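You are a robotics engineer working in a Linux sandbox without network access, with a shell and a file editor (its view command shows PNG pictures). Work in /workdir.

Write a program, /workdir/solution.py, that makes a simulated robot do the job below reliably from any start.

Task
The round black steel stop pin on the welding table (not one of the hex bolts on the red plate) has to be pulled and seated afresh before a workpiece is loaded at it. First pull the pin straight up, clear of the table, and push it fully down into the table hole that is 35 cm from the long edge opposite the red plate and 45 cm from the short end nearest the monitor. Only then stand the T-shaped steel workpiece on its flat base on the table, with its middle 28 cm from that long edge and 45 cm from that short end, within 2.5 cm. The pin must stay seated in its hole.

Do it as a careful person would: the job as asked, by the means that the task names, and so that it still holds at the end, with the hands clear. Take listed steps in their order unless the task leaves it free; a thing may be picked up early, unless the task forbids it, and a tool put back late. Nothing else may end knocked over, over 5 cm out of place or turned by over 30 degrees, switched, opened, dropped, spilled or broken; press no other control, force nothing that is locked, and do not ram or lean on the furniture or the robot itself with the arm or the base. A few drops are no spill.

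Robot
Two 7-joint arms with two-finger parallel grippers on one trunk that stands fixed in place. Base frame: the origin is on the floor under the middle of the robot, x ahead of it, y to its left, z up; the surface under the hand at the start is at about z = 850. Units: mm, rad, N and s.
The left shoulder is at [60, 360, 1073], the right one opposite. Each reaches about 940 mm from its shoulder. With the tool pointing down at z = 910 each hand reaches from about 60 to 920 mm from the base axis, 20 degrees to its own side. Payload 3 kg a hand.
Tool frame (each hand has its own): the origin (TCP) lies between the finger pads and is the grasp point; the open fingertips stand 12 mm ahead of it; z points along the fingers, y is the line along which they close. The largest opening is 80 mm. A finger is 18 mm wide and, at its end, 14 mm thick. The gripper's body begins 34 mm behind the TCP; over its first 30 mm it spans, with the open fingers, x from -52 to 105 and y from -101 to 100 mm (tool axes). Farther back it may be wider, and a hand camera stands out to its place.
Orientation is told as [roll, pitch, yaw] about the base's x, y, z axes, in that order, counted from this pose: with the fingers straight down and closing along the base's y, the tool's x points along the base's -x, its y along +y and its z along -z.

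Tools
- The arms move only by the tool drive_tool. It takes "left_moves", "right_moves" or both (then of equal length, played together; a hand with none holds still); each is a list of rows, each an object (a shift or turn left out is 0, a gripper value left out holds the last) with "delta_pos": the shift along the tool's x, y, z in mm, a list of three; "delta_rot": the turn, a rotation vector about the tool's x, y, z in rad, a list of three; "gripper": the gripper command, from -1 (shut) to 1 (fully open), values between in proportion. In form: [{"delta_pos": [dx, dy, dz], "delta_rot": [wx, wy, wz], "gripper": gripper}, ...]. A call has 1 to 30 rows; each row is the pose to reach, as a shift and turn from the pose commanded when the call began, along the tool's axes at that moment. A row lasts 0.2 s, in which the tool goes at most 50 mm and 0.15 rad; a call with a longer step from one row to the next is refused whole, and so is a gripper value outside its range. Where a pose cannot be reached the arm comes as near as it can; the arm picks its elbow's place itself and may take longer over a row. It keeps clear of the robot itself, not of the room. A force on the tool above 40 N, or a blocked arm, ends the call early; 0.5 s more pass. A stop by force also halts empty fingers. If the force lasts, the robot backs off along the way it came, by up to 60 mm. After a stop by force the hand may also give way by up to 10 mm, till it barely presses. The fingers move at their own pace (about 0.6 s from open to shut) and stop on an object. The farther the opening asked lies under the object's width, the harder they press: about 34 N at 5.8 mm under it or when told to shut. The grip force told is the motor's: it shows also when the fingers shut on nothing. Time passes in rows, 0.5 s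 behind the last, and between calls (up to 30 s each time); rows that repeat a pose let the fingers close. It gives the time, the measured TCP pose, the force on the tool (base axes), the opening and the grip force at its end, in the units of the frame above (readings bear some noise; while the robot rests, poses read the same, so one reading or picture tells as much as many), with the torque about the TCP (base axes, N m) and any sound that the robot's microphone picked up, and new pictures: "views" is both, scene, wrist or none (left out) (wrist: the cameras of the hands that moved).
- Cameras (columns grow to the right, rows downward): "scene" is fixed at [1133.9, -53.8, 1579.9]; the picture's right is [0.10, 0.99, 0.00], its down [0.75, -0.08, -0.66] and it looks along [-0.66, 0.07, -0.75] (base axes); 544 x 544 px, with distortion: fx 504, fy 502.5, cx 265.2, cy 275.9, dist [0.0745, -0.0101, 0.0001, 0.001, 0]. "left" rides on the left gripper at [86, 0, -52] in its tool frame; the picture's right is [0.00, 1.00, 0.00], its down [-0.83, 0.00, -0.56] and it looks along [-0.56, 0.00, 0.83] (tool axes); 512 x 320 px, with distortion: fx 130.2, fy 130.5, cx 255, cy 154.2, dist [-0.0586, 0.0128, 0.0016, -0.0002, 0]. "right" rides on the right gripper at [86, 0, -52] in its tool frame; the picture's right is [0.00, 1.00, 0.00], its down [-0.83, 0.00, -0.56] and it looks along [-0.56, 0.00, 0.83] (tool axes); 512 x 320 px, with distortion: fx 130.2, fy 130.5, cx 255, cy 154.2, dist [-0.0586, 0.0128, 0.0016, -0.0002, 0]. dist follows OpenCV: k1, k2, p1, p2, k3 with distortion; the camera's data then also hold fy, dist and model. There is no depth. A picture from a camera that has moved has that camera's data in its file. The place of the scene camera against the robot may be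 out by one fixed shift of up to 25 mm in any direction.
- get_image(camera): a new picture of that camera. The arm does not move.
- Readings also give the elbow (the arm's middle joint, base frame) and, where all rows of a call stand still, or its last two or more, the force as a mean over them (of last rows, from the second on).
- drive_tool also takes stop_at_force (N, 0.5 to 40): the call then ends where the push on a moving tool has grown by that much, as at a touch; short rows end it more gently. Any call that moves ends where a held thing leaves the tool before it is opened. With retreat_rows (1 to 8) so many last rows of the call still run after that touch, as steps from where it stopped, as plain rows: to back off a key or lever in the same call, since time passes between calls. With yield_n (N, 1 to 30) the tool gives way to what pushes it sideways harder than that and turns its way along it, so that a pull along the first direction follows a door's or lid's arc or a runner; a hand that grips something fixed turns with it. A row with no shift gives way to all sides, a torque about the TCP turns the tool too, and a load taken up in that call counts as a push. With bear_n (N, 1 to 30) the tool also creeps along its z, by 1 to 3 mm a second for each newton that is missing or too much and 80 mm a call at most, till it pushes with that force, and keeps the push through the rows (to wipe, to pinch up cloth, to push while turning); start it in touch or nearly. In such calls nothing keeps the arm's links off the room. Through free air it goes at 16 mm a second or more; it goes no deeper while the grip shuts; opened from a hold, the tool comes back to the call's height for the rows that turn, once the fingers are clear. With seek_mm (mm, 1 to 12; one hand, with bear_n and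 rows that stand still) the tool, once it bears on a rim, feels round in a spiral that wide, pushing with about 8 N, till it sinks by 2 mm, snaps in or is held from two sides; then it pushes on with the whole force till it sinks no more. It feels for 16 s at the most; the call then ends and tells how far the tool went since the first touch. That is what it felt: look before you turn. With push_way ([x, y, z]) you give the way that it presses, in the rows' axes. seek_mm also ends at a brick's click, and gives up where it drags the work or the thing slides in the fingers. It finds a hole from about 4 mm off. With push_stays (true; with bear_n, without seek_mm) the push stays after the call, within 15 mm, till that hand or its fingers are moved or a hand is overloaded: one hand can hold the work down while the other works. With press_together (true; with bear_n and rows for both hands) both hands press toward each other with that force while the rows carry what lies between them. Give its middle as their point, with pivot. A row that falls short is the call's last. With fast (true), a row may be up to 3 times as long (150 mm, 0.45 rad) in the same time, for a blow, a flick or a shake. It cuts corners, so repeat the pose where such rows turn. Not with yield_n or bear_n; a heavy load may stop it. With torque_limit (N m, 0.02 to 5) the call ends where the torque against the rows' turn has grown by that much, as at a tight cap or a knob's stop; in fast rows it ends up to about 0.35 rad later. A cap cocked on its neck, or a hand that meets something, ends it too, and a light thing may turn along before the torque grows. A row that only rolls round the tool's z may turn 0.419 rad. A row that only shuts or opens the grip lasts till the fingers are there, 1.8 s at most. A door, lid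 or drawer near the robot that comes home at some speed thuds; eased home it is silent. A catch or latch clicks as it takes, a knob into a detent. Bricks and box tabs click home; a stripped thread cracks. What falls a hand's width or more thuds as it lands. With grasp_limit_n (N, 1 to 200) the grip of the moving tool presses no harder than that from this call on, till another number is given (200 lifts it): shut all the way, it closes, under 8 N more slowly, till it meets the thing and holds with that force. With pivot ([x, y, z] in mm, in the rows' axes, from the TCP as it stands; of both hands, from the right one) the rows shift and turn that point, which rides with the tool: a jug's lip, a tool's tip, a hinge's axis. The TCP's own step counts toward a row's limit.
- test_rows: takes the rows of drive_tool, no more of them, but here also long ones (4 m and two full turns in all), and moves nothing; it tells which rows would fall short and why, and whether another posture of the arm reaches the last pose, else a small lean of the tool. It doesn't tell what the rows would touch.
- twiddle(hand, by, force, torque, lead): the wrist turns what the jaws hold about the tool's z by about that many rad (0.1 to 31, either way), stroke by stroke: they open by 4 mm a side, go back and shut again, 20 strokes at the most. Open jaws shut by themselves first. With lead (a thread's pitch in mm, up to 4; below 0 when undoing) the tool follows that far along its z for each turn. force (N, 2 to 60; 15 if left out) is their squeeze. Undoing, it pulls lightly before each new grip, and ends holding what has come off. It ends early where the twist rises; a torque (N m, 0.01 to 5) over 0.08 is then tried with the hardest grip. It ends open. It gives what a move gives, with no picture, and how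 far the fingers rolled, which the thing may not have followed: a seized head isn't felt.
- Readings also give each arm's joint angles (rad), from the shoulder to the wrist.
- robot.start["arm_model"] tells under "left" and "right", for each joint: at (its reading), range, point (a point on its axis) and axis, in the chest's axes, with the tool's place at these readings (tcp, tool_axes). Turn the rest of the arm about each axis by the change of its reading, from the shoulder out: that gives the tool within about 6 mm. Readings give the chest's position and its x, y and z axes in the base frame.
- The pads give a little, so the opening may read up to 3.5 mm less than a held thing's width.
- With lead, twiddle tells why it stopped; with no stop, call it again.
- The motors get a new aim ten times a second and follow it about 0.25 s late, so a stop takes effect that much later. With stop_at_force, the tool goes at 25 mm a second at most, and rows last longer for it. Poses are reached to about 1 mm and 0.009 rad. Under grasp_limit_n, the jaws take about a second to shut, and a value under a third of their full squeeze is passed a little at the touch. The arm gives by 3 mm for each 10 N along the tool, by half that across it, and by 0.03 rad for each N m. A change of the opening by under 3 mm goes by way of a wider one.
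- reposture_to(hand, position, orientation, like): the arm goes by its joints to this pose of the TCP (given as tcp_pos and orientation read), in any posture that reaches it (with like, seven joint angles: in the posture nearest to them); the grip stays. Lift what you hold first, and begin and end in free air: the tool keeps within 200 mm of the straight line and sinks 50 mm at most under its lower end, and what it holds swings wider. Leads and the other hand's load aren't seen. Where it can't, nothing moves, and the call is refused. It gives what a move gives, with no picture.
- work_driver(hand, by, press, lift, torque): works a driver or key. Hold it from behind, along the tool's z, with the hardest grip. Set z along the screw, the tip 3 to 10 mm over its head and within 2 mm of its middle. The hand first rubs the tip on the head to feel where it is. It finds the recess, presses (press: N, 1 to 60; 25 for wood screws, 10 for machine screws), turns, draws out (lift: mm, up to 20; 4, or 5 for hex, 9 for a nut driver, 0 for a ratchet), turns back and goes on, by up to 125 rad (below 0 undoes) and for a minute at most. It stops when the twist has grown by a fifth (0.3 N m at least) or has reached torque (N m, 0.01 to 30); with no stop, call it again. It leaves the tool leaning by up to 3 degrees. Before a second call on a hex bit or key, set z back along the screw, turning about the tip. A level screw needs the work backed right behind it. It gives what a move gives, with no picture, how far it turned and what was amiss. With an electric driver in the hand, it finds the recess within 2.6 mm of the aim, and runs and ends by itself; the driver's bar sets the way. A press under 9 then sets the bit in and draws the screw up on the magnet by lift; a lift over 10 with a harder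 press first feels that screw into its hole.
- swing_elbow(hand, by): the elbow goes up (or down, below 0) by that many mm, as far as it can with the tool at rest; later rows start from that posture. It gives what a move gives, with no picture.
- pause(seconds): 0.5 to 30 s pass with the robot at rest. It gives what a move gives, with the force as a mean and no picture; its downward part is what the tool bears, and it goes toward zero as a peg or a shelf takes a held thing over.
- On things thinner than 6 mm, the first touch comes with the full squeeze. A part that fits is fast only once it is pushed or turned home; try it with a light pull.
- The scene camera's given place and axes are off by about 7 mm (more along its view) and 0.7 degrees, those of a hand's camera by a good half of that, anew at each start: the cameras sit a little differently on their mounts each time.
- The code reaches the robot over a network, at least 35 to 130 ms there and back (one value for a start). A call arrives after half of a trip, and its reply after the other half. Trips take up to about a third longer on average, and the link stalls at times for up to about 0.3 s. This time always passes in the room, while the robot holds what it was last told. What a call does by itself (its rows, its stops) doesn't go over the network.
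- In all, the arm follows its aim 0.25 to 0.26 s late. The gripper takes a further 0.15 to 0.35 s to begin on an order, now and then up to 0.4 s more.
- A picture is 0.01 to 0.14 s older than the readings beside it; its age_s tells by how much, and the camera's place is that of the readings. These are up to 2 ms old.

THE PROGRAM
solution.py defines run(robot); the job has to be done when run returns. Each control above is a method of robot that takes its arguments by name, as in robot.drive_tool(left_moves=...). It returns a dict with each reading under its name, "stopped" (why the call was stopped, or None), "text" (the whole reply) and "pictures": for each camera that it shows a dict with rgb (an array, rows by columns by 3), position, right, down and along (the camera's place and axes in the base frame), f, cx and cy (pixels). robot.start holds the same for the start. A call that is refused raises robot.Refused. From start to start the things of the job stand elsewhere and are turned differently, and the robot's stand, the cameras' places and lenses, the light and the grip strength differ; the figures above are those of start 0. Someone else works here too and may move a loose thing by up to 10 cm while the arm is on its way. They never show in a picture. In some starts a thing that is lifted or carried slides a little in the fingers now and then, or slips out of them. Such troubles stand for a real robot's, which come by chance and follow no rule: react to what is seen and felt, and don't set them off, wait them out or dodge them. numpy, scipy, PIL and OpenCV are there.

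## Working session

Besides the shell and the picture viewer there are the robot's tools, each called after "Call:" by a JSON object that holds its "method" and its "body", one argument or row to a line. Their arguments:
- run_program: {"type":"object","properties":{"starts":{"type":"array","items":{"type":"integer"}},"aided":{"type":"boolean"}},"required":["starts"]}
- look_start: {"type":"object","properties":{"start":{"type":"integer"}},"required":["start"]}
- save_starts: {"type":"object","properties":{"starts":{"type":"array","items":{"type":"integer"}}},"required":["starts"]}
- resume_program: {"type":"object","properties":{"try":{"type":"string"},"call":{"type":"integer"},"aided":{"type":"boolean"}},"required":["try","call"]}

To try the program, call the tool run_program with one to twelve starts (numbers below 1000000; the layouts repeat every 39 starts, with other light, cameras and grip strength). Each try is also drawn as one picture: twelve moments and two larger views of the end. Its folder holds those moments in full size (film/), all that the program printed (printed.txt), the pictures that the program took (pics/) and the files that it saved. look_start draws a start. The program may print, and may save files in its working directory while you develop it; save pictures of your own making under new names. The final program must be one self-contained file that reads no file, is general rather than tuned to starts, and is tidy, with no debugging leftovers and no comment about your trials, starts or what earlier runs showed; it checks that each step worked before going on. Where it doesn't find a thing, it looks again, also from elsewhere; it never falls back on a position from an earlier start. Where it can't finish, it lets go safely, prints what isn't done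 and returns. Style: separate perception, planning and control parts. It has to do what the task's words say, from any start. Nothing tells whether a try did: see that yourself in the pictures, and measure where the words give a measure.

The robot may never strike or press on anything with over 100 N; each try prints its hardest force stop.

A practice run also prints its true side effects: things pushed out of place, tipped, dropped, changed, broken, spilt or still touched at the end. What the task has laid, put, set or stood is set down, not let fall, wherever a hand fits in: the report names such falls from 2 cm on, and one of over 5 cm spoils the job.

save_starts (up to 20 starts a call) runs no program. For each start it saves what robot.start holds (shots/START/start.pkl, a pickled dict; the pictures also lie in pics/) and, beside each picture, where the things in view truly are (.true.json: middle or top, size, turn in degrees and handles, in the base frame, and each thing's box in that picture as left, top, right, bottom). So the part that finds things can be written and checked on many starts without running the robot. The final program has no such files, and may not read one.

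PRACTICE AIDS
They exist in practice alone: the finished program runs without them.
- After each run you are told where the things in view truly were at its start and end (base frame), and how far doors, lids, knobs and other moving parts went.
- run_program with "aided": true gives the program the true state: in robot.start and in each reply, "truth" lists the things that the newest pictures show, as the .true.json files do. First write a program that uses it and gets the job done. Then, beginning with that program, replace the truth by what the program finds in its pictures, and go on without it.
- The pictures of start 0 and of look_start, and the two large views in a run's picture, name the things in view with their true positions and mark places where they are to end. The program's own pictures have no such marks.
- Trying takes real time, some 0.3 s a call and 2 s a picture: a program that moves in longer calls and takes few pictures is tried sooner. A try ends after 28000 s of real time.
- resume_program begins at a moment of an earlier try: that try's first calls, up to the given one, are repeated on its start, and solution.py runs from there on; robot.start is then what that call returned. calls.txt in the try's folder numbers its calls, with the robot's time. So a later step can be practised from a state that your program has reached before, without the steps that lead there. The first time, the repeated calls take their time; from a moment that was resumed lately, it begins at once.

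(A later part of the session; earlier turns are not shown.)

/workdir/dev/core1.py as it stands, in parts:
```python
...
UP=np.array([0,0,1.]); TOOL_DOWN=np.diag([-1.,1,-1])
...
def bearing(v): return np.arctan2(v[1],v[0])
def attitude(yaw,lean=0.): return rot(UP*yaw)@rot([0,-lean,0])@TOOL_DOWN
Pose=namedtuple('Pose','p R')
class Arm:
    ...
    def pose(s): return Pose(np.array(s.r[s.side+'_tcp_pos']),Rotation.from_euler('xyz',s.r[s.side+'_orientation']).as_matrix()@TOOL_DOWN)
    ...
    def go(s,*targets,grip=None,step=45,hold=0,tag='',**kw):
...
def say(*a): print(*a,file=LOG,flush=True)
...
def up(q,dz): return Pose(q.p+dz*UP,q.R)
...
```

```bash
cd /workdir; f(){ sed -E 's/tee\[[^|]*//; s/ T \[[^]]*\]//' | cut -c1-215; }; grep -v -E "TEXT|^\[" runs/009_start18/dbg.txt | grep -B4 -A1 "passed its limit" | f; echo; grep -v -E "TEXT|^\[" runs/008_start18/dbg.txt | grep -B4 -A2 "passed its limit" | f; echo;  grep -v -E "TEXT|^\[" runs/009_start18/dbg.txt | grep -B3 -A3 -e "--- loop (10, 3, 5, 3) 0 -4" | f
```

```text
l c0 237.9 [800.2, -0.6, 888.8] [0.007, -0.169, -0.452] F [0.3, 2.38, -1.61] w 24.6 22.4 | pin[800.0, -1.0, 874.0],-176.0,1 | 
l push 240.4 [799.8, -0.3, 870.2] [0.003, -0.178, -0.45] F [-0.36, 2.11, 3.1] w 24.6 21.8 | pin[800.0, 0.0, 855.0],-176.0,0 | 
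loop (10, 3, 5, 3) {} (0, 1) OK 1 | n 6 e -0.6 f -0.1 z -1.3 F -2.2 -0.2 3.9 -1.7 -2.5 -3.4 -4.7 -6.0 -7.5 | z 874.0 tilt 1
l open 242.6 [799.8, -0.3, 870.2] [0.001, -0.178, -0.45] F [0.52, 0.29, -0.19] w 39.9 0.0 | pin[800.0, 0.0, 855.0],-176.0,0 | 
l re 243.7 [798.7, 1.1, 864.0] [0.002, -0.17, -0.459] F [-0.3, -0.1, 0.4] w 39.9 0.1 | pin[800.0, 0.0, 855.0],-176.0,0 | stopped in row 2 (left hand): the force on the tool passed its limit at 40 N (the readings are
l re 245.0 [798.6, 0.5, 863.9] [0.002, -0.17, -0.461] F [-0.36, -1.1, 0.16] w 24.4 21.9 | pin[800.0, 0.0, 855.0],-175.0,0 | 
--
l push 676.4 [798.5, 0.9, 886.4] [-0.016, -0.161, -0.451] F [0.53, 0.01, 8.07] w 24.5 21.6 | pin[799.0, 1.0, 871.0],-172.0,3 | 
l push 679.0 [798.7, 1.1, 886.0] [-0.016, -0.161, -0.451] F [0.64, -0.08, 8.05] w 24.5 22.2 | pin[799.0, 1.0, 871.0],-172.0,3 | 
seek (4, 4) {} (1.5, 0) FAIL -2 | 6s : [-2.5, 0.2, -6.6] stops so far: 1, the hardest at 40 N stopped in ro | z 874.0 tilt 4
l open 681.4 [798.7, 1.0, 886.0] [-0.016, -0.159, -0.448] F [0.49, -0.28, 0.28] w 40.6 0.1 | pin[800.0, 0.0, 855.0],-169.0,0 | 
l  682.4 [798.0, 1.0, 863.6] [-0.003, -0.166, -0.45] F [0.4, -0.6, 1.2] w 40.5 0.0 | pin[800.0, 0.0, 855.0],-169.0,0 | stopped in row 2 (left hand): the force on the tool passed its limit at 40 N (the readings are f
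l open 683.5 [798.0, 1.0, 863.7] [-0.005, -0.166, -0.45] F [-0.09, -0.23, 0.56] w 40.5 0.0 | pin[800.0, 0.0, 855.0],-169.0,0 | 

l aside 37.4 [813.2, 25.8, 903.4] [0.005, -0.173, -0.455] F [0.2, -0.4, -2.5] w 24.7 21.8 | pin[813.0, 26.0, 889.0],-180.0,0 | 
l stand 40.4 [813.9, 26.7, 895.5] [0.004, -0.173, -0.455] F [0.3, 0.4, -0.5] w 24.7 21.9 | pin[814.0, 27.0, 881.0],-180.0,0 | stopped in row 12 (left hand): the force on the tool changed by as much as was asked; the
l open 41.9 [813.9, 26.7, 895.5] [0.004, -0.173, -0.455] F [0.36, -0.1, -0.2] w 40.0 0.0 | pin[814.0, 27.0, 881.0],-180.0,0 | 
l re 42.9 [813.3, 27.1, 895.5] [-0.005, -0.173, -0.454] F [-1.1, -0.6, -0.5] w 40.0 0.0 | pin[814.0, 27.0, 881.0],-180.0,0 | 
l re 44.0 [813.3, 27.2, 895.6] [-0.004, -0.175, -0.454] F [-0.87, -0.15, 2.31] w 24.7 22.0 | pin[814.0, 27.0, 881.0],-179.0,0 | stopped in row 1 (left hand): the force on the tool passed its limit at 40 N (the readi
l out 44.9 [813.1, 27.1, 904.7] [-0.005, -0.173, -0.454] F [-0.8, -0.5, -1.4] w 24.7 22.2 | pin[814.0, 27.0, 890.0],-179.0,0 | 
--- tilt (20, 4, 1.5, 2.5) 1 -1

l re 376.9 [812.2, 27.0, 896.1] [-0.002, -0.171, -0.457] F [-0.2, 0.5, 0.3] w 40.2 0.1 | pin[813.0, 26.0, 881.0],-172.0,0 | 
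l re 378.2 [812.0, 26.6, 896.0] [-0.002, -0.171, -0.457] F [0.07, 0.03, 0.19] w 24.3 21.8 | pin[813.0, 26.0, 881.0],-172.0,0 | 
l out 379.2 [811.8, 26.1, 906.4] [-0.002, -0.171, -0.457] F [-0.9, -0.3, -0.9] w 25.7 0.3 | pin[813.0, 25.0, 881.0],-173.0,1 | 
--- loop (10, 3, 5, 3) 0 -4
l over 380.9 [804.7, 3.2, 906.8] [-0.171, -0.171, -0.424] F [0.48, 1.86, 5.66] w 24.4 21.9 | pin[805.0, -2.0, 882.0],-173.0,10 | 
l touch 382.3 [804.5, 3.3, 906.8] [-0.176, -0.174, -0.426] F [-0.8, 1.3, 1.2] w 24.4 22.4 | pin[804.0, -2.0, 882.0],-173.0,10 | stopped in row 4 (left hand): the force on the tool changed by as much as was asked; th
l c10 383.5 [803.7, 3.8, 906.5] [-0.18, -0.166, -0.426] F [-0.24, -0.55, 1.99] w 24.4 21.7 | pin[803.0, -1.0, 881.0],-173.0,10 | 
```

```bash
cd /workdir; grep -E " (237.9|240.4|242.6|243.7) " runs/009_start18/calls.txt; grep -A7 "l c0 237.9" runs/009_start18/dbg.txt | cut -c1-420; cat dev/core1.py > solution.py; cat >> solution.py <<'E'
def job(robot,log):
    arm=Arm(robot,'left',log);say(arm.r['text'])
    R=attitude(bearing(np.array([740,-360])),np.radians(10))
    arm.go(hold=10,bear_n=10,yield_n=2,push_way=(arm.cmd.R.T@-UP).tolist(),tag='push');say(arm.r['text'])
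    arm.go(grip=40,hold=3,tag='open');say(arm.r['text'])
    say(arm.cmd)
    arm.go(Pose(np.array([800,0,870.]),R),hold=1,tag='re');say(arm.r['text'])
E
```

```text
168 237.9 s drive_tool
169 240.4 s drive_tool
170 242.6 s drive_tool
171 243.7 s drive_tool
l c0 237.9 [800.2, -0.6, 888.8] [0.007, -0.169, -0.452] F [0.3, 2.38, -1.61] T [0.09, -0.04, 0.02] w 24.6 22.4 | pin[800.0, -1.0, 874.0],-176.0,1 tee[713.0, -273.0, 875.0],180.0,0 | 
l push 240.4 [799.8, -0.3, 870.2] [0.003, -0.178, -0.45] F [-0.36, 2.11, 3.1] T [-0.03, -0.05, 0.0] w 24.6 21.8 | pin[800.0, 0.0, 855.0],-176.0,0 tee[713.0, -273.0, 875.0],180.0,0 | 
   TEXT [] [800.00934084  -1.37547225 888.51842734]
[]
loop (10, 3, 5, 3) {} (0, 1) OK 1 | n 6 e -0.6 f -0.1 z -1.3 F -2.2 -0.2 3.9 -1.7 -2.5 -3.4 -4.7 -6.0 -7.5 | z 874.0 tilt 1
l open 242.6 [799.8, -0.3, 870.2] [0.001, -0.178, -0.45] F [0.52, 0.29, -0.19] T [0.0, 0.01, 0.0] w 39.9 0.0 | pin[800.0, 0.0, 855.0],-176.0,0 tee[713.0, -273.0, 875.0],180.0,0 | 
l re 243.7 [798.7, 1.1, 864.0] [0.002, -0.17, -0.459] F [-0.3, -0.1, 0.4] T [0.01, 0.01, -0.06] w 39.9 0.1 | pin[800.0, 0.0, 855.0],-176.0,0 tee[713.0, -273.0, 875.0],180.0,0 | stopped in row 2 (left hand): the force on the tool passed its limit at 40 N (the readings are from after the stop); the commanded pose is now the measured one
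l re 245.0 [798.6, 0.5, 863.9] [0.002, -0.17, -0.461] F [-0.36, -1.1, 0.16] T [0.0, -0.01, 0.0] w 24.4 21.9 | pin[800.0, 0.0, 855.0],-175.0,0 tee[713.0, -273.0, 875.0],180.0,0 | 
```

Call:
{"method": "resume_program", "body": {
  "try": "runs/009_start18",
  "call": 168,
  "aided": true
}}

```text
start 18: the program ran to its end; ended at 242 s after 3 calls; force stops 0; side effects: stop pin was not pressed home; picture: runs/010_start18/film.png
truly, at the start (base frame, mm): steel stop pin middle [800.0, 200.0, 855.0], turned 180.0 degrees; fifth row seventh column table hole top [800.0, 0.0, 824.0], turned 180.0 degrees; tacked steel tee middle [713.0, -273.0, 875.0], turned 180.0 degrees; welding table middle [950.0, -300.0, 425.0], turned 180.0 degrees
truly, at the end (base frame, mm): steel stop pin middle [832.0, -7.0, 863.0], turned 67.0 degrees; fifth row seventh column table hole top [800.0, 0.0, 824.0], turned 180.0 degrees; tacked steel tee middle [713.0, -273.0, 875.0], turned 180.0 degrees; welding table middle [950.0, -300.0, 425.0], turned 180.0 degrees
```

```bash
cd /workdir; d=$(ls -d runs/* | tail -1); grep -v -E "^(right_|chest|left_ft|left_finger|left_gripper|time_s|left_tcp|left_ori|left_wrist|left_mean)" $d/dbg.txt | sed -E 's/tee\[[^|]*//' | cut -c1-250
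```

```text
left_joint angles: [0.424, 1.058, 0.059, 0.89, -0.063, 1.023, 0.028]
left_elbow: [345.1, 225.9, 1156.1]
left joints allow a turn about the tool's z of: [3.84, -2.269]
l push 239.1 [802.0, -2.3, 904.2] [0.004, -0.175, -0.45] F [-1.13, -0.57, 8.26] T [-0.02, 0.12, 0.03] w 24.3 22.6 | pin[798.0, 0.0, 881.0],-172.0,0 | 
   TEXT [] [801.9  -2.3 904.2]
left_joint angles: [0.424, 1.056, 0.059, 0.892, -0.063, 1.021, 0.028]
left_elbow: [345.4, 224.3, 1155.8]
left joints allow a turn about the tool's z of: [3.84, -2.269]
l open 241.2 [802.0, -1.9, 904.3] [0.005, -0.175, -0.45] F [0.07, 0.01, 0.28] T [0.04, 0.01, -0.02] w 40.1 0.0 | pin[832.0, -7.0, 863.0],67.0,90 | 
left_joint angles: [0.426, 1.054, 0.058, 0.894, -0.065, 1.021, 0.028]
left_elbow: [346.1, 226.6, 1158.9]
left joints allow a turn about the tool's z of: [3.84, -2.269]
Pose(p=array([802. ,  -2.3, 904.2]), R=array([[-0.88669416,  0.43433496,  0.15851377],
       [ 0.4283221 ,  0.90074282, -0.07212865],
       [-0.17410814,  0.0039389 , -0.98471866]]))
l re 242.2 [799.7, 0.1, 863.7] [0.003, -0.168, -0.459] F [0.4, 0.7, 1.4] T [-0.03, 0.06, 0.0] w 40.1 0.0 | pin[832.0, -7.0, 863.0],67.0,90 | 
   TEXT [] [800.   0. 870.]
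left_joint angles: [0.422, 1.1, 0.059, 0.915, -0.065, 0.96, 0.019]
left_elbow: [348.0, 225.5, 1143.6]
left joints allow a turn about the tool's z of: [3.84, -2.269]
```

```bash
cd /workdir; cat dev/core1.py > solution.py; cat >> solution.py <<'E'
def job(robot,log):
    arm=Arm(robot,'left',log);R=attitude(0);P=np.array([600,200,875.])
    def rep(tag):
        say('   =>',tag,'meas-cmd',(arm.pose.p-arm.cmd.p).round(1))
    for name,kw in [('bear',dict(bear_n=10)),('bear+yield',dict(bear_n=10,yield_n=2)),('bear+yield+way',dict(bear_n=10,yield_n=2,push_way=[0,0,1])),('seek',dict(bear_n=5,seek_mm=1)),('stop',None)]:
      for h in (3,10):
        arm.cmd=arm.pose
        arm.go(Pose(P+10*UP,R),grip=0);arm.cmd=arm.pose;arm.go(Pose(P,R),step=5)
        if kw: arm.go(hold=h,tag=name,**kw)
        else: arm.go(Pose(P-20*UP,R),step=h,stop_at_force=10,tag=name)
        arm.go(hold=3,tag='still')
        t=up(arm.cmd,.3);arm.go(t,hold=2,tag='tiny')
        t=up(t,15);arm.cmd=up(t,-15);arm.go(t,step=5);say('   =>',name,h,(arm.pose.p-t.p).round(1))
E
```

```text
(no output)
```

Call:
{"method": "run_program", "body": {
  "starts": [18]
}}

```text
start 18: the program ran to its end; ended at 94 s after 60 calls; force stops 2, the hardest at 40 N; side effects: none; picture: runs/011_start18/film.png
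truly, at the start (base frame, mm): steel stop pin middle [800.0, 200.0, 855.0], turned 180.0 degrees; fifth row seventh column table hole top [800.0, 0.0, 824.0], turned 180.0 degrees; tacked steel tee middle [713.0, -273.0, 875.0], turned 180.0 degrees; welding table middle [950.0, -300.0, 425.0], turned 180.0 degrees
truly, at the end (base frame, mm): steel stop pin middle [800.0, 200.0, 855.0], turned 180.0 degrees; fifth row seventh column table hole top [800.0, 0.0, 824.0], turned 180.0 degrees; tacked steel tee middle [713.0, -273.0, 875.0], turned 180.0 degrees; welding table middle [950.0, -300.0, 425.0], turned 180.0 degrees
```

```bash
cd /workdir; d=$(ls -d runs/* | tail -1); grep -v -E "TEXT|^l  " $d/dbg.txt | sed -E 's/ T \[.*//; s/\] \[[^]]*\]/]/' | cut -c1-150
```

```text
l bear 3.9 [600.0, 200.1, 862.2] F [-0.1, -0.08, 0.2]
l still 5.0 [600.0, 200.1, 862.2] F [-0.01, 0.25, 0.76]
l tiny 6.2 [600.0, 200.1, 862.2] F [0.1, -0.09, 0.68]
   => bear 3 [ 0.7 -0.7 -0.6]
l bear 11.7 [600.9, 200.6, 862.2] F [-3.07, 1.14, 7.15]
l still 12.9 [600.9, 200.6, 862.2] F [-4.02, 1.34, 9.16]
l tiny 14.0 [600.9, 200.6, 862.2] F [-3.94, 1.58, 9.2]
   => bear 10 [-0.2 -0.3 -4.1]
l bear+yield 18.2 [600.4, 198.8, 862.6] F [0.27, -0.03, -0.13]
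l still 19.4 [600.3, 198.8, 862.7] F [0.0, 0.24, 0.03]
l tiny 20.5 [600.3, 198.9, 862.6] F [-0.01, -0.15, 0.15]
   => bear+yield 3 [-0.2  0.3 -1.1]
l bear+yield 26.3 [600.2, 199.7, 862.2] F [-1.54, 0.6, 7.11]
l still 27.4 [600.2, 199.7, 862.2] F [-1.64, 0.88, 10.15]
l tiny 28.6 [600.2, 199.7, 862.2] F [-1.12, 0.36, 7.91]
   => bear+yield 10 [-1.2  0.6 -4.2]
l bear+yield+way 32.8 [600.6, 199.4, 862.1] F [0.22, -0.18, 0.14]
l still 33.9 [600.6, 199.4, 862.1] F [-0.02, -0.07, 1.45]
l tiny 35.1 [600.6, 199.4, 862.1] F [0.32, -0.19, 1.32]
   => bear+yield+way 3 [-0.1  0.6 -1.6]
l bear+yield+way 40.6 [599.8, 199.9, 862.3] F [-1.64, 0.7, 6.93]
l still 41.8 [599.8, 199.9, 862.3] F [-1.74, 0.71, 9.8]
l tiny 42.9 [599.8, 199.9, 862.3] F [-1.08, 0.54, 8.14]
   => bear+yield+way 10 [-1.6  0.7 -4.9]
l seek 64.3 [600.6, 201.2, 862.4] F [-0.75, -0.35, 4.71]
l still 65.5 [600.6, 201.2, 862.4] F [-1.48, -0.74, 5.42]
l tiny 66.6 [600.5, 201.4, 862.4] F [-1.51, -1.92, 3.98]
   => seek 3 [ 0.1  1.2 -2.3]
l seek 77.2 [600.5, 199.6, 862.3] F [-0.37, 0.09, 4.18]
l still 78.3 [600.5, 199.6, 862.3] F [-0.13, -0.03, 0.1]
l tiny 79.5 [600.8, 200.7, 862.4] F [-0.03, -0.15, -0.03]
   => seek 10 [ 0.3  1.3 -0.2]
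l stop 84.2 [599.8, 199.9, 862.7] F [0.8, -0.1, -0.8]
l still 85.4 [599.7, 199.8, 862.6] F [0.28, -0.13, 0.0]
l tiny 86.5 [599.7, 199.8, 862.6] F [-0.16, 0.13, -0.3]
   => stop 3 [0.  0.2 0. ]
l stop 90.9 [599.6, 198.8, 862.3] F [-0.1, 0.2, 0.2]
l still 92.1 [599.6, 198.7, 862.3] F [0.17, 0.07, 0.09]
l tiny 93.2 [599.9, 200.0, 862.3] F [0.05, 0.5, -0.28]
   => stop 10 [-0.4  1.4 -1.2]
```

```bash
cd /workdir && ls -la . dev runs && cat dev/core1.py
```

```text
.:
total 52
drwxr-xr-x  7 agent agent 4096 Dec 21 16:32 .
drwxr-xr-x 22 root  root  4096 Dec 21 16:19 ..
drwxr-xr-x  2 agent agent 4096 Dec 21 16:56 dev
-rw-r--r--  1 agent agent  451 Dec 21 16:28 mont.py
-rw-r--r--  1 agent agent 1258 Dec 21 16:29 mont2.py
drwxr-xr-x  2 agent agent 4096 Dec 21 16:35 pics
drwxr-xr-x 16 agent agent 4096 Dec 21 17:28 runs
drwxr-xr-x 42 agent agent 4096 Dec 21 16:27 shots
-rw-r--r--  1 agent agent 9335 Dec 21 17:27 solution.py
drwxr-xr-x  3 agent agent 4096 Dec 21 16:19 start0
-rw-r--r--  1 agent agent  633 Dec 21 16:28 tab.py

dev:
total 44
drwxr-xr-x 2 agent agent 4096 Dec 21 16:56 .
drwxr-xr-x 7 agent agent 4096 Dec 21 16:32 ..
-rw-r--r-- 1 agent agent  893 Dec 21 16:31 common.py
-rw-r--r-- 1 agent agent 8528 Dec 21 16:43 core1.py
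-rw-r--r-- 1 agent agent 3659 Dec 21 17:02 exp_ins.py
-rw-r--r-- 1 agent agent 1540 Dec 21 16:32 lib0.py
-rw-r--r-- 1 agent agent  643 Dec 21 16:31 ortho.py
-rw-r--r-- 1 agent agent 1376 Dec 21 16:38 reach.py
-rw-r--r-- 1 agent agent  746 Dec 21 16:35 sheet.py

runs:
total 64
drwxr-xr-x 16 agent agent 4096 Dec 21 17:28 .
drwxr-xr-x  7 agent agent 4096 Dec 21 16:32 ..
drwxr-xr-x  3 agent agent 4096 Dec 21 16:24 002_start1
drwxr-xr-x  4 agent agent 4096 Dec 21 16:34 004_start0
drwxr-xr-x  4 agent agent 4096 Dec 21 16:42 005_start1
drwxr-xr-x  4 agent agent 4096 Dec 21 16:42 005_start18
drwxr-xr-x  4 agent agent 4096 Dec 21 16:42 005_start19
drwxr-xr-x  4 agent agent 4096 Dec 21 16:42 005_start29
drwxr-xr-x  4 agent agent 4096 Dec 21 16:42 005_start3
drwxr-xr-x  4 agent agent 4096 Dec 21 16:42 005_start5
drwxr-xr-x  4 agent agent 4096 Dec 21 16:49 006_start18
drwxr-xr-x  4 agent agent 4096 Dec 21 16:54 007_start18
drwxr-xr-x  4 agent agent 4096 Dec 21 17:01 008_start18
drwxr-xr-x  4 agent agent 4096 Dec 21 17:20 009_start18
drwxr-xr-x  3 agent agent 4096 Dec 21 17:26 010_start18
drwxr-xr-x  4 agent agent 4096 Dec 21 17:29 011_start18
import numpy as np, pickle, itertools
from collections import namedtuple
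from scipy.spatial.transform import Rotation
UP=np.array([0,0,1.]); TOOL_DOWN=np.diag([-1.,1,-1])
def rot(v): return Rotation.from_rotvec(v).as_matrix()
def rotvec(R): return Rotation.from_matrix(R).as_rotvec()
def wrap(a): return (a+np.pi)%(2*np.pi)-np.pi
def heading(a): return np.array([np.cos(a),np.sin(a),0.])
def bearing(v): return np.arctan2(v[1],v[0])
def attitude(yaw,lean=0.): return rot(UP*yaw)@rot([0,-lean,0])@TOOL_DOWN
Pose=namedtuple('Pose','p R')
class Arm:
    def __init__(s,robot,side,log):
        s.robot=robot;s.side=side;s.r=robot.start;s.log=log
        m=robot.start['arm_model'][side];pt=np.array(m['point'])
        s.shoulder=np.array(robot.start['chest position'])+pt[1]
        s.sign=np.sign(m['axis'][6][2]);s.mid=s.sign*np.mean(m['range'][6]);s.half=np.ptp(m['range'][6])/2
        s.cmd=s.pose
    @property
    def pose(s): return Pose(np.array(s.r[s.side+'_tcp_pos']),Rotation.from_euler('xyz',s.r[s.side+'_orientation']).as_matrix()@TOOL_DOWN)
    def split(s,q):
        z=q.R[:,2];ax=np.cross(-UP,z);n=np.linalg.norm(ax)
        tilt=ax*(np.arctan2(n,-z[2])/n if n>1e-9 else 1)
        yaw=bearing(-(rot(-tilt)@q.R)[:,0]);mid=bearing(q.p-s.shoulder)+s.mid
        return mid+wrap(yaw-mid),tilt,abs(wrap(yaw-mid))
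    def slack(s,q):
        z=q.R[:,2];P=q.p-207*z-s.shoulder;h=P@z
        return 719.4-np.hypot(np.linalg.norm(P-h*z)-88,h)
    def reaches(s,q,margin=10): return s.slack(q)>=margin and s.split(q)[2]<s.half-.4
    def show(s,tag):
        r=s.r;h=s.side
        T={x['name']:x for x in r.get('truth',[])}
        tr=' '.join(f"{k[-3:]}{x['centre']},{x['yaw']},{x['tilt']}" for k,x in T.items() if 'steel' in k)
        say(h[0],tag,r['time_s'],r[h+'_tcp_pos'],r[h+'_orientation'],'F',r.get(h+'_mean force',r[h+'_wrist_force']),'T',r[h+'_ft_torque'],'w',r[h+'_gripper_width'],r[h+'_finger_force'],'|',tr,'|',r['stopped'] or '')
    def go(s,*targets,grip=None,step=45,hold=0,tag='',**kw):
        path=[];a=s.cmd
        for b in targets:
            (ya,ta,_),(yb,tb,_)=s.split(a),s.split(b)
            n=int(max(1,np.ceil(np.linalg.norm(b.p-a.p)/step),np.ceil((abs(yb-ya)+np.linalg.norm(tb-ta))/(.14*min(1,step/30+.2)))))
            for k in np.arange(1,n+1)/n: path.append(Pose(a.p+k*(b.p-a.p),rot(ta+k*(tb-ta))@attitude(ya+k*(yb-ya))))
            a=b
        path+=[a]*hold
        views=kw.pop('views',None)
        while path:
            part,path=path[:30],path[30:];c=s.cmd
            rows=[dict(delta_pos=(c.R.T@(q.p-c.p)).tolist(),delta_rot=rotvec(c.R.T@q.R).tolist()) for q in part]
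            if grip is not None:
                for r in rows:r['gripper']=grip/40-1
            if views and not path: kw['views']=views
            s.r=s.robot.drive_tool(**{s.side+'_moves':rows},**kw);s.show(tag)
            if s.r.get('pictures'): s.log.append((s.side,tag,s.r))
            s.cmd=part[-1]
            if s.r['stopped'] or 'bear_n' in kw or np.linalg.norm(s.pose.p-s.cmd.p)>6:
                if not s.r['stopped']: say('   TEXT',extra(s.r), s.cmd.p)
                s.cmd=s.pose;return False
        return True
LOG=open('dbg.txt','w')
def say(*a): print(*a,file=LOG,flush=True)
def extra(r): return [l for l in r['text'].split('\n') if not l.startswith(('time_s','left_','right_','chest','left j','right j'))]
def up(q,dz): return Pose(q.p+dz*UP,q.R)
def back(q,d): return Pose(q.p-d*q.R[:,2],q.R)
def truth(r): return {x['name']:x for x in r['truth']}
def tee_of(r):
    t=truth(r)['tacked steel tee'];return np.array([*t['centre'][:2],850.]),np.radians(t['yaw'])+np.pi/2
def plan_tee(arms,c,y,goal):
    w=heading(y);n=np.cross(UP,w);best=None
    for arm in arms:
      for flip in (0,np.pi):
        for rho in np.radians(np.arange(-36,37,3)):
            for phi in np.radians(np.arange(-15,16,5)):
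                for off in range(-60,61,10):
                    cost=abs(np.degrees(rho))+.5*abs(np.degrees(phi))+.3*abs(off)+.02*off**2
                    if best and cost>=best[0]: continue
                    Rr=rot(w*rho);Ru=rot(n*phi)@attitude(y+flip);e=-20*n*np.sign(rho)
                    q=Pose(c+e+Rr@(32*UP-e)+off*w,Rr@Ru)
                    cost+=abs(wrap(y+flip-bearing(q.p-arm.shoulder)))-.01*min(arm.slack(q),100)
                    if best and cost>=best[0]: continue
                    if arm.reaches(q) and arm.reaches(back(q,60),5) and arm.reaches(Pose(goal+40*UP+off*w,Ru)): best=(cost,arm,q,Ru,off,rho,phi)
    return best
def look_pose(arm,target,height,yaw=None):
    for pull in range(0,400,20):
        az=bearing(target-arm.shoulder);q=Pose(target+height*UP-pull*heading(az),attitude(az+(yaw or 0)))
        if arm.reaches(q,25): return q
def park(arm):
    arm.go(Pose(arm.shoulder+[360,np.sign(arm.shoulder[1])*60,110],attitude(0)),tag='park')
def run(robot):
    log=[('both','start',robot.start)]
    try: job(robot,log)
    finally: pickle.dump(log,open('log.pkl','wb'))
def job(robot,log):
    arms=[Arm(robot,h,log) for h in ('left','right')]
    T=truth(robot.start)
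    pin=np.array([*T['steel stop pin']['centre'][:2],850.]);hole=np.array([*T['fifth row seventh column table hole']['top'][:2],850.])
    a=-heading(np.radians(T['welding table']['yaw']));b=np.cross(a,UP)
    best=None
    for arm in arms:
        for lean in np.radians(np.arange(0,25,2)):
            R=attitude(bearing(hole-arm.shoulder),lean)
            if all(arm.reaches(Pose(x+z*UP,R),14) for x in (pin,hole) for z in (20,80)):
                c=np.degrees(lean)-.01*arm.slack(Pose(hole,R))+.001*np.linalg.norm(pin-arm.shoulder)
                if not best or c<best[0]: best=(c,arm,R)
    _,arm,R=best;other=arms[1-arms.index(arm)]
    if np.linalg.norm(other.pose.p-hole)<700 or np.linalg.norm(other.pose.p-pin)<700: park(other)
    az=bearing(hole-arm.shoulder)
    q=Pose(arm.shoulder+430*heading(az)+200*UP,attitude(bearing(a),0.))
    arm.go(q,views='both',tag='survey0')
    arm.go(Pose(q.p,attitude(bearing(a),.6)),views='wrist',tag='survey1')
    mid=(pin+hole)/2
    arm.go(look_pose(arm,hole,200,-.9),views='wrist',tag='cal0')
    arm.go(look_pose(arm,mid,170,.9),views='wrist',tag='cal1')
    g=Pose(pin+20*UP,R)
    arm.go(up(g,60),grip=56,views='wrist',tag='pinhover')
    arm.go(g,step=15,stop_at_force=10,tag='pinat')
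    arm.go(grip=0,hold=2,tag='pinshut',views='wrist')
    arm.go(up(g,38),step=8,hold=3,tag='pulled',views='wrist')
    h=Pose(hole+20*UP,R)
    arm.go(up(h,38),step=25,hold=3,tag='over',views='both')
    if arm.r[arm.side+'_gripper_width']>20:
        arm.go(up(h,-3),step=5,stop_at_force=10,tag='insert')
        if arm.pose.p[2]>h.p[2]+12:
            arm.go(hold=2,bear_n=12,seek_mm=8,tag='seek');print(arm.r['text'].split('\n')[-1])
        arm.go(grip=50,hold=2,tag='open')
    arm.go(up(arm.cmd,60),views='both',tag='pindone')
    arm.go(look_pose(arm,hole+120*b,200),views='both',tag='teelook')
    goal=hole-70*a
    c,y=tee_of(arm.r)
    for k in range(4):
        plan=plan_tee(arms,c,y,goal)
        if plan is None: print('UNREACHABLE',c);return
        _,arm2,q,Ru,off,rho,phi=plan;print('plan',arm2.side,off,np.degrees([rho,phi]))
        if arm2 is not arm or k==0:
            if arm2 is not arm: park(arm)
            arm=arm2
            arm.go(look_pose(arm,c,170),views='wrist',tag='teehigh')
        arm.go(back(q,60),grip=66,views='wrist',tag='teehover')
        arm.go(hold=3,views='wrist',tag='teehover2')
        c2,y2=tee_of(arm.r)
        if np.linalg.norm(c2-c)<3: break
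        c,y=c2,y2;arm.go(back(q,100),views='wrist',tag='moved');c,y=tee_of(arm.r)
    arm.go(q,step=15,stop_at_force=10,views='wrist',tag='teeat')
    arm.go(grip=0,hold=4,tag='teeshut')
    radial=heading(bearing(q.p-arm.shoulder))
    arm.go(Pose(q.p+10*UP-3*radial,q.R),step=5,hold=3,views='wrist',tag='teelift')
    w=heading(y);z=44*UP+off*w
    u,v=(c-hole)@a,(c-hole)@b
    way=[]
    if u>-60:
        side=max(v,135)
        way=[hole+u*a+side*b,hole-70*a+side*b]
        if not arm.reaches(Pose(way[0]+z,Ru),5):
            way=[Pose(way[0]+q.p-c+10*UP-10*radial,q.R),Pose(hole+min(u,0)*a+side*b+z,Ru),Pose(way[1]+z,Ru)]
        else: way=[Pose(x+z,Ru) for x in way]
    arm.go(*way,Pose(goal+z,Ru),step=25,hold=3,views='both',tag='teecarry')
    if arm.r[arm.side+'_gripper_width']>3:
        arm.go(Pose(goal+z-20*UP,Ru),step=3,stop_at_force=9,tag='teedown')
    arm.go(grip=40,hold=2,tag='teeopen')
    arm.go(up(arm.cmd,70),views='wrist',tag='teedone')
    arm.go(look_pose(arm,goal,200),views='both',tag='end')
```

```bash
cd /workdir && cat dev/exp_ins.py && cat dev/common.py && cat dev/ortho.py && cat dev/sheet.py
```

```text
RES=open('res.txt','w')
def res(*a): print(*a,file=RES,flush=True); say(*a)
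def pin_of(arm):
    t=truth(arm.r)['steel stop pin'];return np.array(t['centre'],float),t['tilt']
def mean_force(arm): return np.array(arm.r.get(arm.side+'_mean force',arm.r[arm.side+'_wrist_force']))
def job(robot,log):
    arm=Arm(robot,SIDE,log);R=arm.cmd.R
    hole=np.array(HOLE)
    e=R[:,1]*[1,1,0];e/=np.linalg.norm(e);f=np.cross(UP,e)
    grip=-46*UP
    def at(tip,al,ax=f):
        Q=rot(ax*al);return Pose(tip-Q@grip,Q@R)
    def tip(): return arm.pose.p+arm.pose.R@R.T@grip
    def down(): return (arm.cmd.R.T@-UP).tolist()
    st={}
    def comply(want,al,cap=1.5,gain=.3):
        d=np.clip(gain*(mean_force(arm)-st['bias']-want),-cap,cap)
        st['t']=st['t']+d
        arm.go(at(st['t'],np.radians(al)),hold=2,tag='c%d'%al)
        return mean_force(arm)-st['bias']
    def finish():
        if pin_of(arm)[0][2]>879.5: return -1
        for k in range(4):
            if pin_of(arm)[0][2]<856: return k
            arm.go(hold=10,bear_n=10,yield_n=2,push_way=down(),tag='push');say(extra(arm.r))
        return -2
    def loop(h,al,D,fz,fe):
        arm.go(at(h-D*e+6*UP,np.radians(al)),step=10,hold=3,tag='over');st['bias']=mean_force(arm)
        arm.go(at(h-D*e-4*UP,np.radians(al)),step=1,stop_at_force=3,tag='touch')
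        st['t']=tip();z0=st['t'][2];msg=''
        for k in range(14):
            F=comply(fz*UP-fe*e,al)
            if k>=2 and abs(F@f)<1 and F@e<-.7*fe and F[2]>.6*fz: break
        t=tip()-hole;msg+='n %d e %.1f f %.1f z %.1f F %.1f %.1f %.1f'%(k,t@e,t@f,t[2],F@e,F@f,F[2])
        for a2 in (al*.75,al*.5,al*.33,al*.16,0,0):
            F=comply(fz*UP-fe*e*a2/al,a2,2.5);msg+=' %.1f'%(tip()[2]-850)
        return msg
    def soft(h,al,D,bear,y):
        arm.go(at(h-D*e+6*UP,np.radians(al)),step=10,hold=3,tag='over');st['bias']=mean_force(arm)
        arm.go(at(h-D*e-4*UP,np.radians(al)),step=1,stop_at_force=3,tag='touch')
        way=-UP+.8*e;way/=np.linalg.norm(way)
        arm.go(hold=15,bear_n=bear,yield_n=y,push_way=(arm.cmd.R.T@way).tolist(),tag='soft');say(extra(arm.r))
        F=mean_force(arm)-st['bias'];t=tip()-hole;msg='e %.1f f %.1f z %.1f F %.1f %.1f %.1f'%(t@e,t@f,t[2],F@e,F@f,F[2])
        st['t']=tip()-UP
        for a2 in (al*.75,al*.5,al*.33,al*.16,0,0):
            F=comply(5*UP-4*e*a2/al,a2,2.5);msg+=' %.1f'%(tip()[2]-850)
        return msg
    def seek(h,bear,mm,al=0):
        arm.go(at(h+6*UP,np.radians(al)),step=10,tag='over')
        arm.go(at(h-8*UP,np.radians(al)),step=1,stop_at_force=3,tag='touch')
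        if tip()[2]<846: return 'direct'
        t0=arm.r['time_s']
        arm.go(hold=2,bear_n=bear,seek_mm=mm,push_way=down(),tag='seek')
        return '%.0fs %s'%(arm.r['time_s']-t0,' '.join(extra(arm.r))[40:110])
    for (fn,args,kw),(de,df) in TRIALS:
        say('---',fn,args,de,df)
        msg=locals()[fn](hole+de*e+df*f,*args,**kw)
        p,t=pin_of(arm)
        k=finish()
        res(fn,args,kw,(de,df),'OK' if k>=0 else 'FAIL',k,'|',msg,'| z',p[2],'tilt',t)
        if k==-2:
            arm.go(grip=40,hold=3,tag='open');arm.go(Pose(hole+(pin_of(arm)[0][2]-835)*UP,R),hold=1)
        if k==-1:
            arm.go(up(arm.cmd,905-arm.cmd.p[2]),step=8,tag='out')
            arm.go(at(hole+30*e+8*UP,0),tag='aside');arm.go(at(hole+30*e-8*UP,0),step=1,stop_at_force=4,tag='stand')
        arm.go(grip=40,hold=3,tag='open');p,t=pin_of(arm)
        if t>3: res('toppled');return
        arm.go(Pose(p+15*UP,R),hold=1,tag='re');arm.go(grip=0,hold=2,tag='re')
        grip=p-31*UP-arm.pose.p;grip-=(grip@e)*e
        arm.go(Pose(np.array([*arm.cmd.p[:2],905]),R),step=8,tag='out')
import pickle,json,numpy as np,cv2
def load(s):
    d=pickle.load(open(f'/workdir/shots/{s}/start.pkl','rb'))
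    T={}
    for c in ['scene','left','right']:
        for t in json.load(open(f'/workdir/shots/{s}/pics/000_{c}.true.json'))['things']:
            T.setdefault(t['name'],t)
    return d,T
def frame(T):
    t=T['welding table'];y=np.radians(t['yaw'])
    a=-np.array([np.cos(y),np.sin(y),0]);b=np.array([a[1],-a[0],0])
    o=np.array([*t['centre'][:2],850.])-500*a-750*b
    return o,a,b
def project(p,P):
    Q=(P-np.array(p['position']))@np.array([p['right'],p['down'],p['along']]).T
    z=Q[...,2];zz=np.maximum(z,1e-3);x=Q[...,0]/zz;y=Q[...,1]/zz
    k1,k2,p1,p2,k3=p['dist'];r2=np.minimum(x*x+y*y,50);g=1+k1*r2+k2*r2*r2+k3*r2**3
    u=x*g+2*p1*x*y+p2*(r2+2*x*x);v=y*g+p1*(r2+2*y*y)+2*p2*x*y
    U=np.stack([p['f']*u+p['cx'],p['fy']*v+p['cy']],-1)
    U[z<1]=-1e4
    return U
from common import *
rows=[]
for s in [0,5,29]:
    d,T=load(s);o,a,b=frame(T)
    v,u=np.meshgrid(np.arange(-400,1700,3.3),np.arange(1300,-200,-3.3))
    P=o+u[...,None]*a+v[...,None]*b
    r=[]
    for c in ['scene','left','right']:
        p=d['pictures'][c];U=np.clip(project(p,P),-1e4,1e4).astype(np.float32)
        im=cv2.remap(p['rgb'][:,:,::-1].copy(),U[...,0],U[...,1],cv2.INTER_CUBIC)
        im=(255*(im/255.)**0.7).astype(np.uint8)
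        cv2.rectangle(im,(int(400/3.3),int(300/3.3)),(int(1900/3.3),int(1300/3.3)),(0,255,0),1)
        r.append(im)
    rows.append(np.hstack(r))
cv2.imwrite('/workdir/pics/o.png',np.vstack(rows))
import sys,cv2,numpy as np,glob
d=sys.argv[1];names=sys.argv[2].split(',');cols=int(sys.argv[3]) if len(sys.argv)>3 else 3;sc=float(sys.argv[4]) if len(sys.argv)>4 else 1.2
ims=[]
for n in names:
    for f in sorted(glob.glob(f'{d}/pics/{n}*.png')):
        im=cv2.imread(f);im=(255*(im/255.)**0.7).astype(np.uint8)
        if im.shape[0]!=320: im=cv2.copyMakeBorder(cv2.resize(im,(320,320),interpolation=cv2.INTER_AREA),0,0,96,96,0)
        im=cv2.resize(im,None,fx=sc,fy=sc,interpolation=cv2.INTER_CUBIC)
        cv2.putText(im,f.split('/')[-1],(5,im.shape[0]-10),0,.6,(0,200,0),2);ims.append(im)
while len(ims)%cols: ims.append(ims[0]*0)
cv2.imwrite('/workdir/pics/s.png',np.vstack([np.hstack(ims[i:i+cols]) for i in range(0,len(ims),cols)]))
```

```bash
cd /workdir && grep -n -B3 -A3 "passed its limit" runs/011_start18/dbg.txt | cut -c1-330; tail -n 22 solution.py; python dev/sheet.py runs/005_start1 000,001,002,003,004,005,006 3 1.0; ls runs/005_start1/pics | head -60
```

```text
56-   => seek 3 [ 0.1  1.2 -2.3]
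57-l  68.5 [599.7, 200.1, 884.8] [0.0, 0.0, 0.0] F [0.0, 0.1, 0.1] T [0.04, -0.01, -0.01] w 0.0 15.7 |  | 
58-l  69.5 [600.3, 199.8, 875.4] [0.0, 0.0, 0.0] F [0.2, 0.4, 0.3] T [-0.01, -0.06, 0.02] w 0.0 16.4 |  | 
59:l seek 77.2 [600.5, 199.6, 862.3] [0.0, 0.0, -0.014] F [-0.37, 0.09, 4.18] T [0.0, -0.02, 0.01] w 0.0 0.0 |  | stopped in row 10 (left hand): the force on the tool passed its limit at 40 N (the readings are from after the stop); the commanded pose is now the measured one
60-l still 78.3 [600.5, 199.6, 862.3] [0.0, 0.0, -0.014] F [-0.13, -0.03, 0.1] T [-0.02, -0.05, -0.01] w 0.0 0.0 |  | 
61-l tiny 79.5 [600.8, 200.7, 862.4] [0.0, 0.0, -0.014] F [-0.03, -0.15, -0.03] T [-0.01, 0.01, -0.01] w 0.0 0.1 |  | 
62-l  80.6 [600.8, 200.9, 877.4] [0.0, 0.0, -0.014] F [-0.2, 0.4, 0.7] T [0.0, 0.01, 0.03] w 0.0 0.0 |  | 
63-   => seek 10 [ 0.3  1.3 -0.2]
64-l  81.4 [600.4, 199.7, 885.0] [0.0, 0.0, 0.002] F [0.4, 0.0, 0.4] T [-0.03, 0.05, 0.0] w 0.0 0.1 |  | 
65-l  82.5 [600.4, 199.2, 875.9] [0.0, 0.0, 0.0] F [0.0, -0.9, 0.6] T [0.01, 0.03, 0.0] w 0.0 0.0 |  | 
66:l stop 84.2 [599.8, 199.9, 862.7] [0.0, 0.0, 0.0] F [0.8, -0.1, -0.8] T [-0.02, 0.02, 0.0] w 0.0 0.0 |  | stopped in row 6 (left hand): the force on the tool passed its limit at 40 N (the readings are from after the stop); the commanded pose is now the measured one
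67-l still 85.4 [599.7, 199.8, 862.6] [0.0, 0.0, 0.0] F [0.28, -0.13, 0.0] T [-0.01, -0.02, 0.02] w 0.0 0.1 |  | 
68-l tiny 86.5 [599.7, 199.8, 862.6] [0.0, 0.0, 0.0] F [-0.16, 0.13, -0.3] T [-0.02, 0.03, 0.02] w 0.0 0.1 |  | 
69-l  87.7 [599.8, 200.1, 878.0] [0.0, 0.0, 0.0] F [-0.2, -0.2, 0.7] T [-0.02, -0.02, -0.02] w 0.0 0.0 |  | 
        if not arm.reaches(Pose(way[0]+z,Ru),5):
            way=[Pose(way[0]+q.p-c+10*UP-10*radial,q.R),Pose(hole+min(u,0)*a+side*b+z,Ru),Pose(way[1]+z,Ru)]
        else: way=[Pose(x+z,Ru) for x in way]
    arm.go(*way,Pose(goal+z,Ru),step=25,hold=3,views='both',tag='teecarry')
    if arm.r[arm.side+'_gripper_width']>3:
        arm.go(Pose(goal+z-20*UP,Ru),step=3,stop_at_force=9,tag='teedown')
    arm.go(grip=40,hold=2,tag='teeopen')
    arm.go(up(arm.cmd,70),views='wrist',tag='teedone')
    arm.go(look_pose(arm,goal,200),views='both',tag='end')
def job(robot,log):
    arm=Arm(robot,'left',log);R=attitude(0);P=np.array([600,200,875.])
    def rep(tag):
        say('   =>',tag,'meas-cmd',(arm.pose.p-arm.cmd.p).round(1))
    for name,kw in [('bear',dict(bear_n=10)),('bear+yield',dict(bear_n=10,yield_n=2)),('bear+yield+way',dict(bear_n=10,yield_n=2,push_way=[0,0,1])),('seek',dict(bear_n=5,seek_mm=1)),('stop',None)]:
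      for h in (3,10):
        arm.cmd=arm.pose
        arm.go(Pose(P+10*UP,R),grip=0);arm.cmd=arm.pose;arm.go(Pose(P,R),step=5)
        if kw: arm.go(hold=h,tag=name,**kw)
        else: arm.go(Pose(P-20*UP,R),step=h,stop_at_force=10,tag=name)
        arm.go(hold=3,tag='still')
        t=up(arm.cmd,.3);arm.go(t,hold=2,tag='tiny')
        t=up(t,15);arm.cmd=up(t,-15);arm.go(t,step=5);say('   =>',name,h,(arm.pose.p-t.p).round(1))
000_left.json
000_left.png
000_right.json
000_right.png
000_scene.json
000_scene.png
002_left.json
002_left.png
002_scene.json
002_scene.png
003_left.json
003_left.png
004_left.json
004_left.png
006_left.json
006_left.png
007_left.json
007_left.png
010_left.json
010_left.png
011_left.json
011_left.png
013_left.json
013_left.png
013_scene.json
013_scene.png
016_left.json
016_left.png
016_scene.json
016_scene.png
017_left.json
017_left.png
017_scene.json
017_scene.png
019_right.json
019_right.png
021_right.json
021_right.png
022_right.json
022_right.png
023_right.json
023_right.png
024_right.json
024_right.png
026_right.json
026_right.png
027_right.json
027_right.png
030_right.json
030_right.png
031_right.json
031_right.png
031_scene.json
031_scene.png
034_right.json
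034_right.png
035_right.json
035_right.png
035_scene.json
035_scene.png
```

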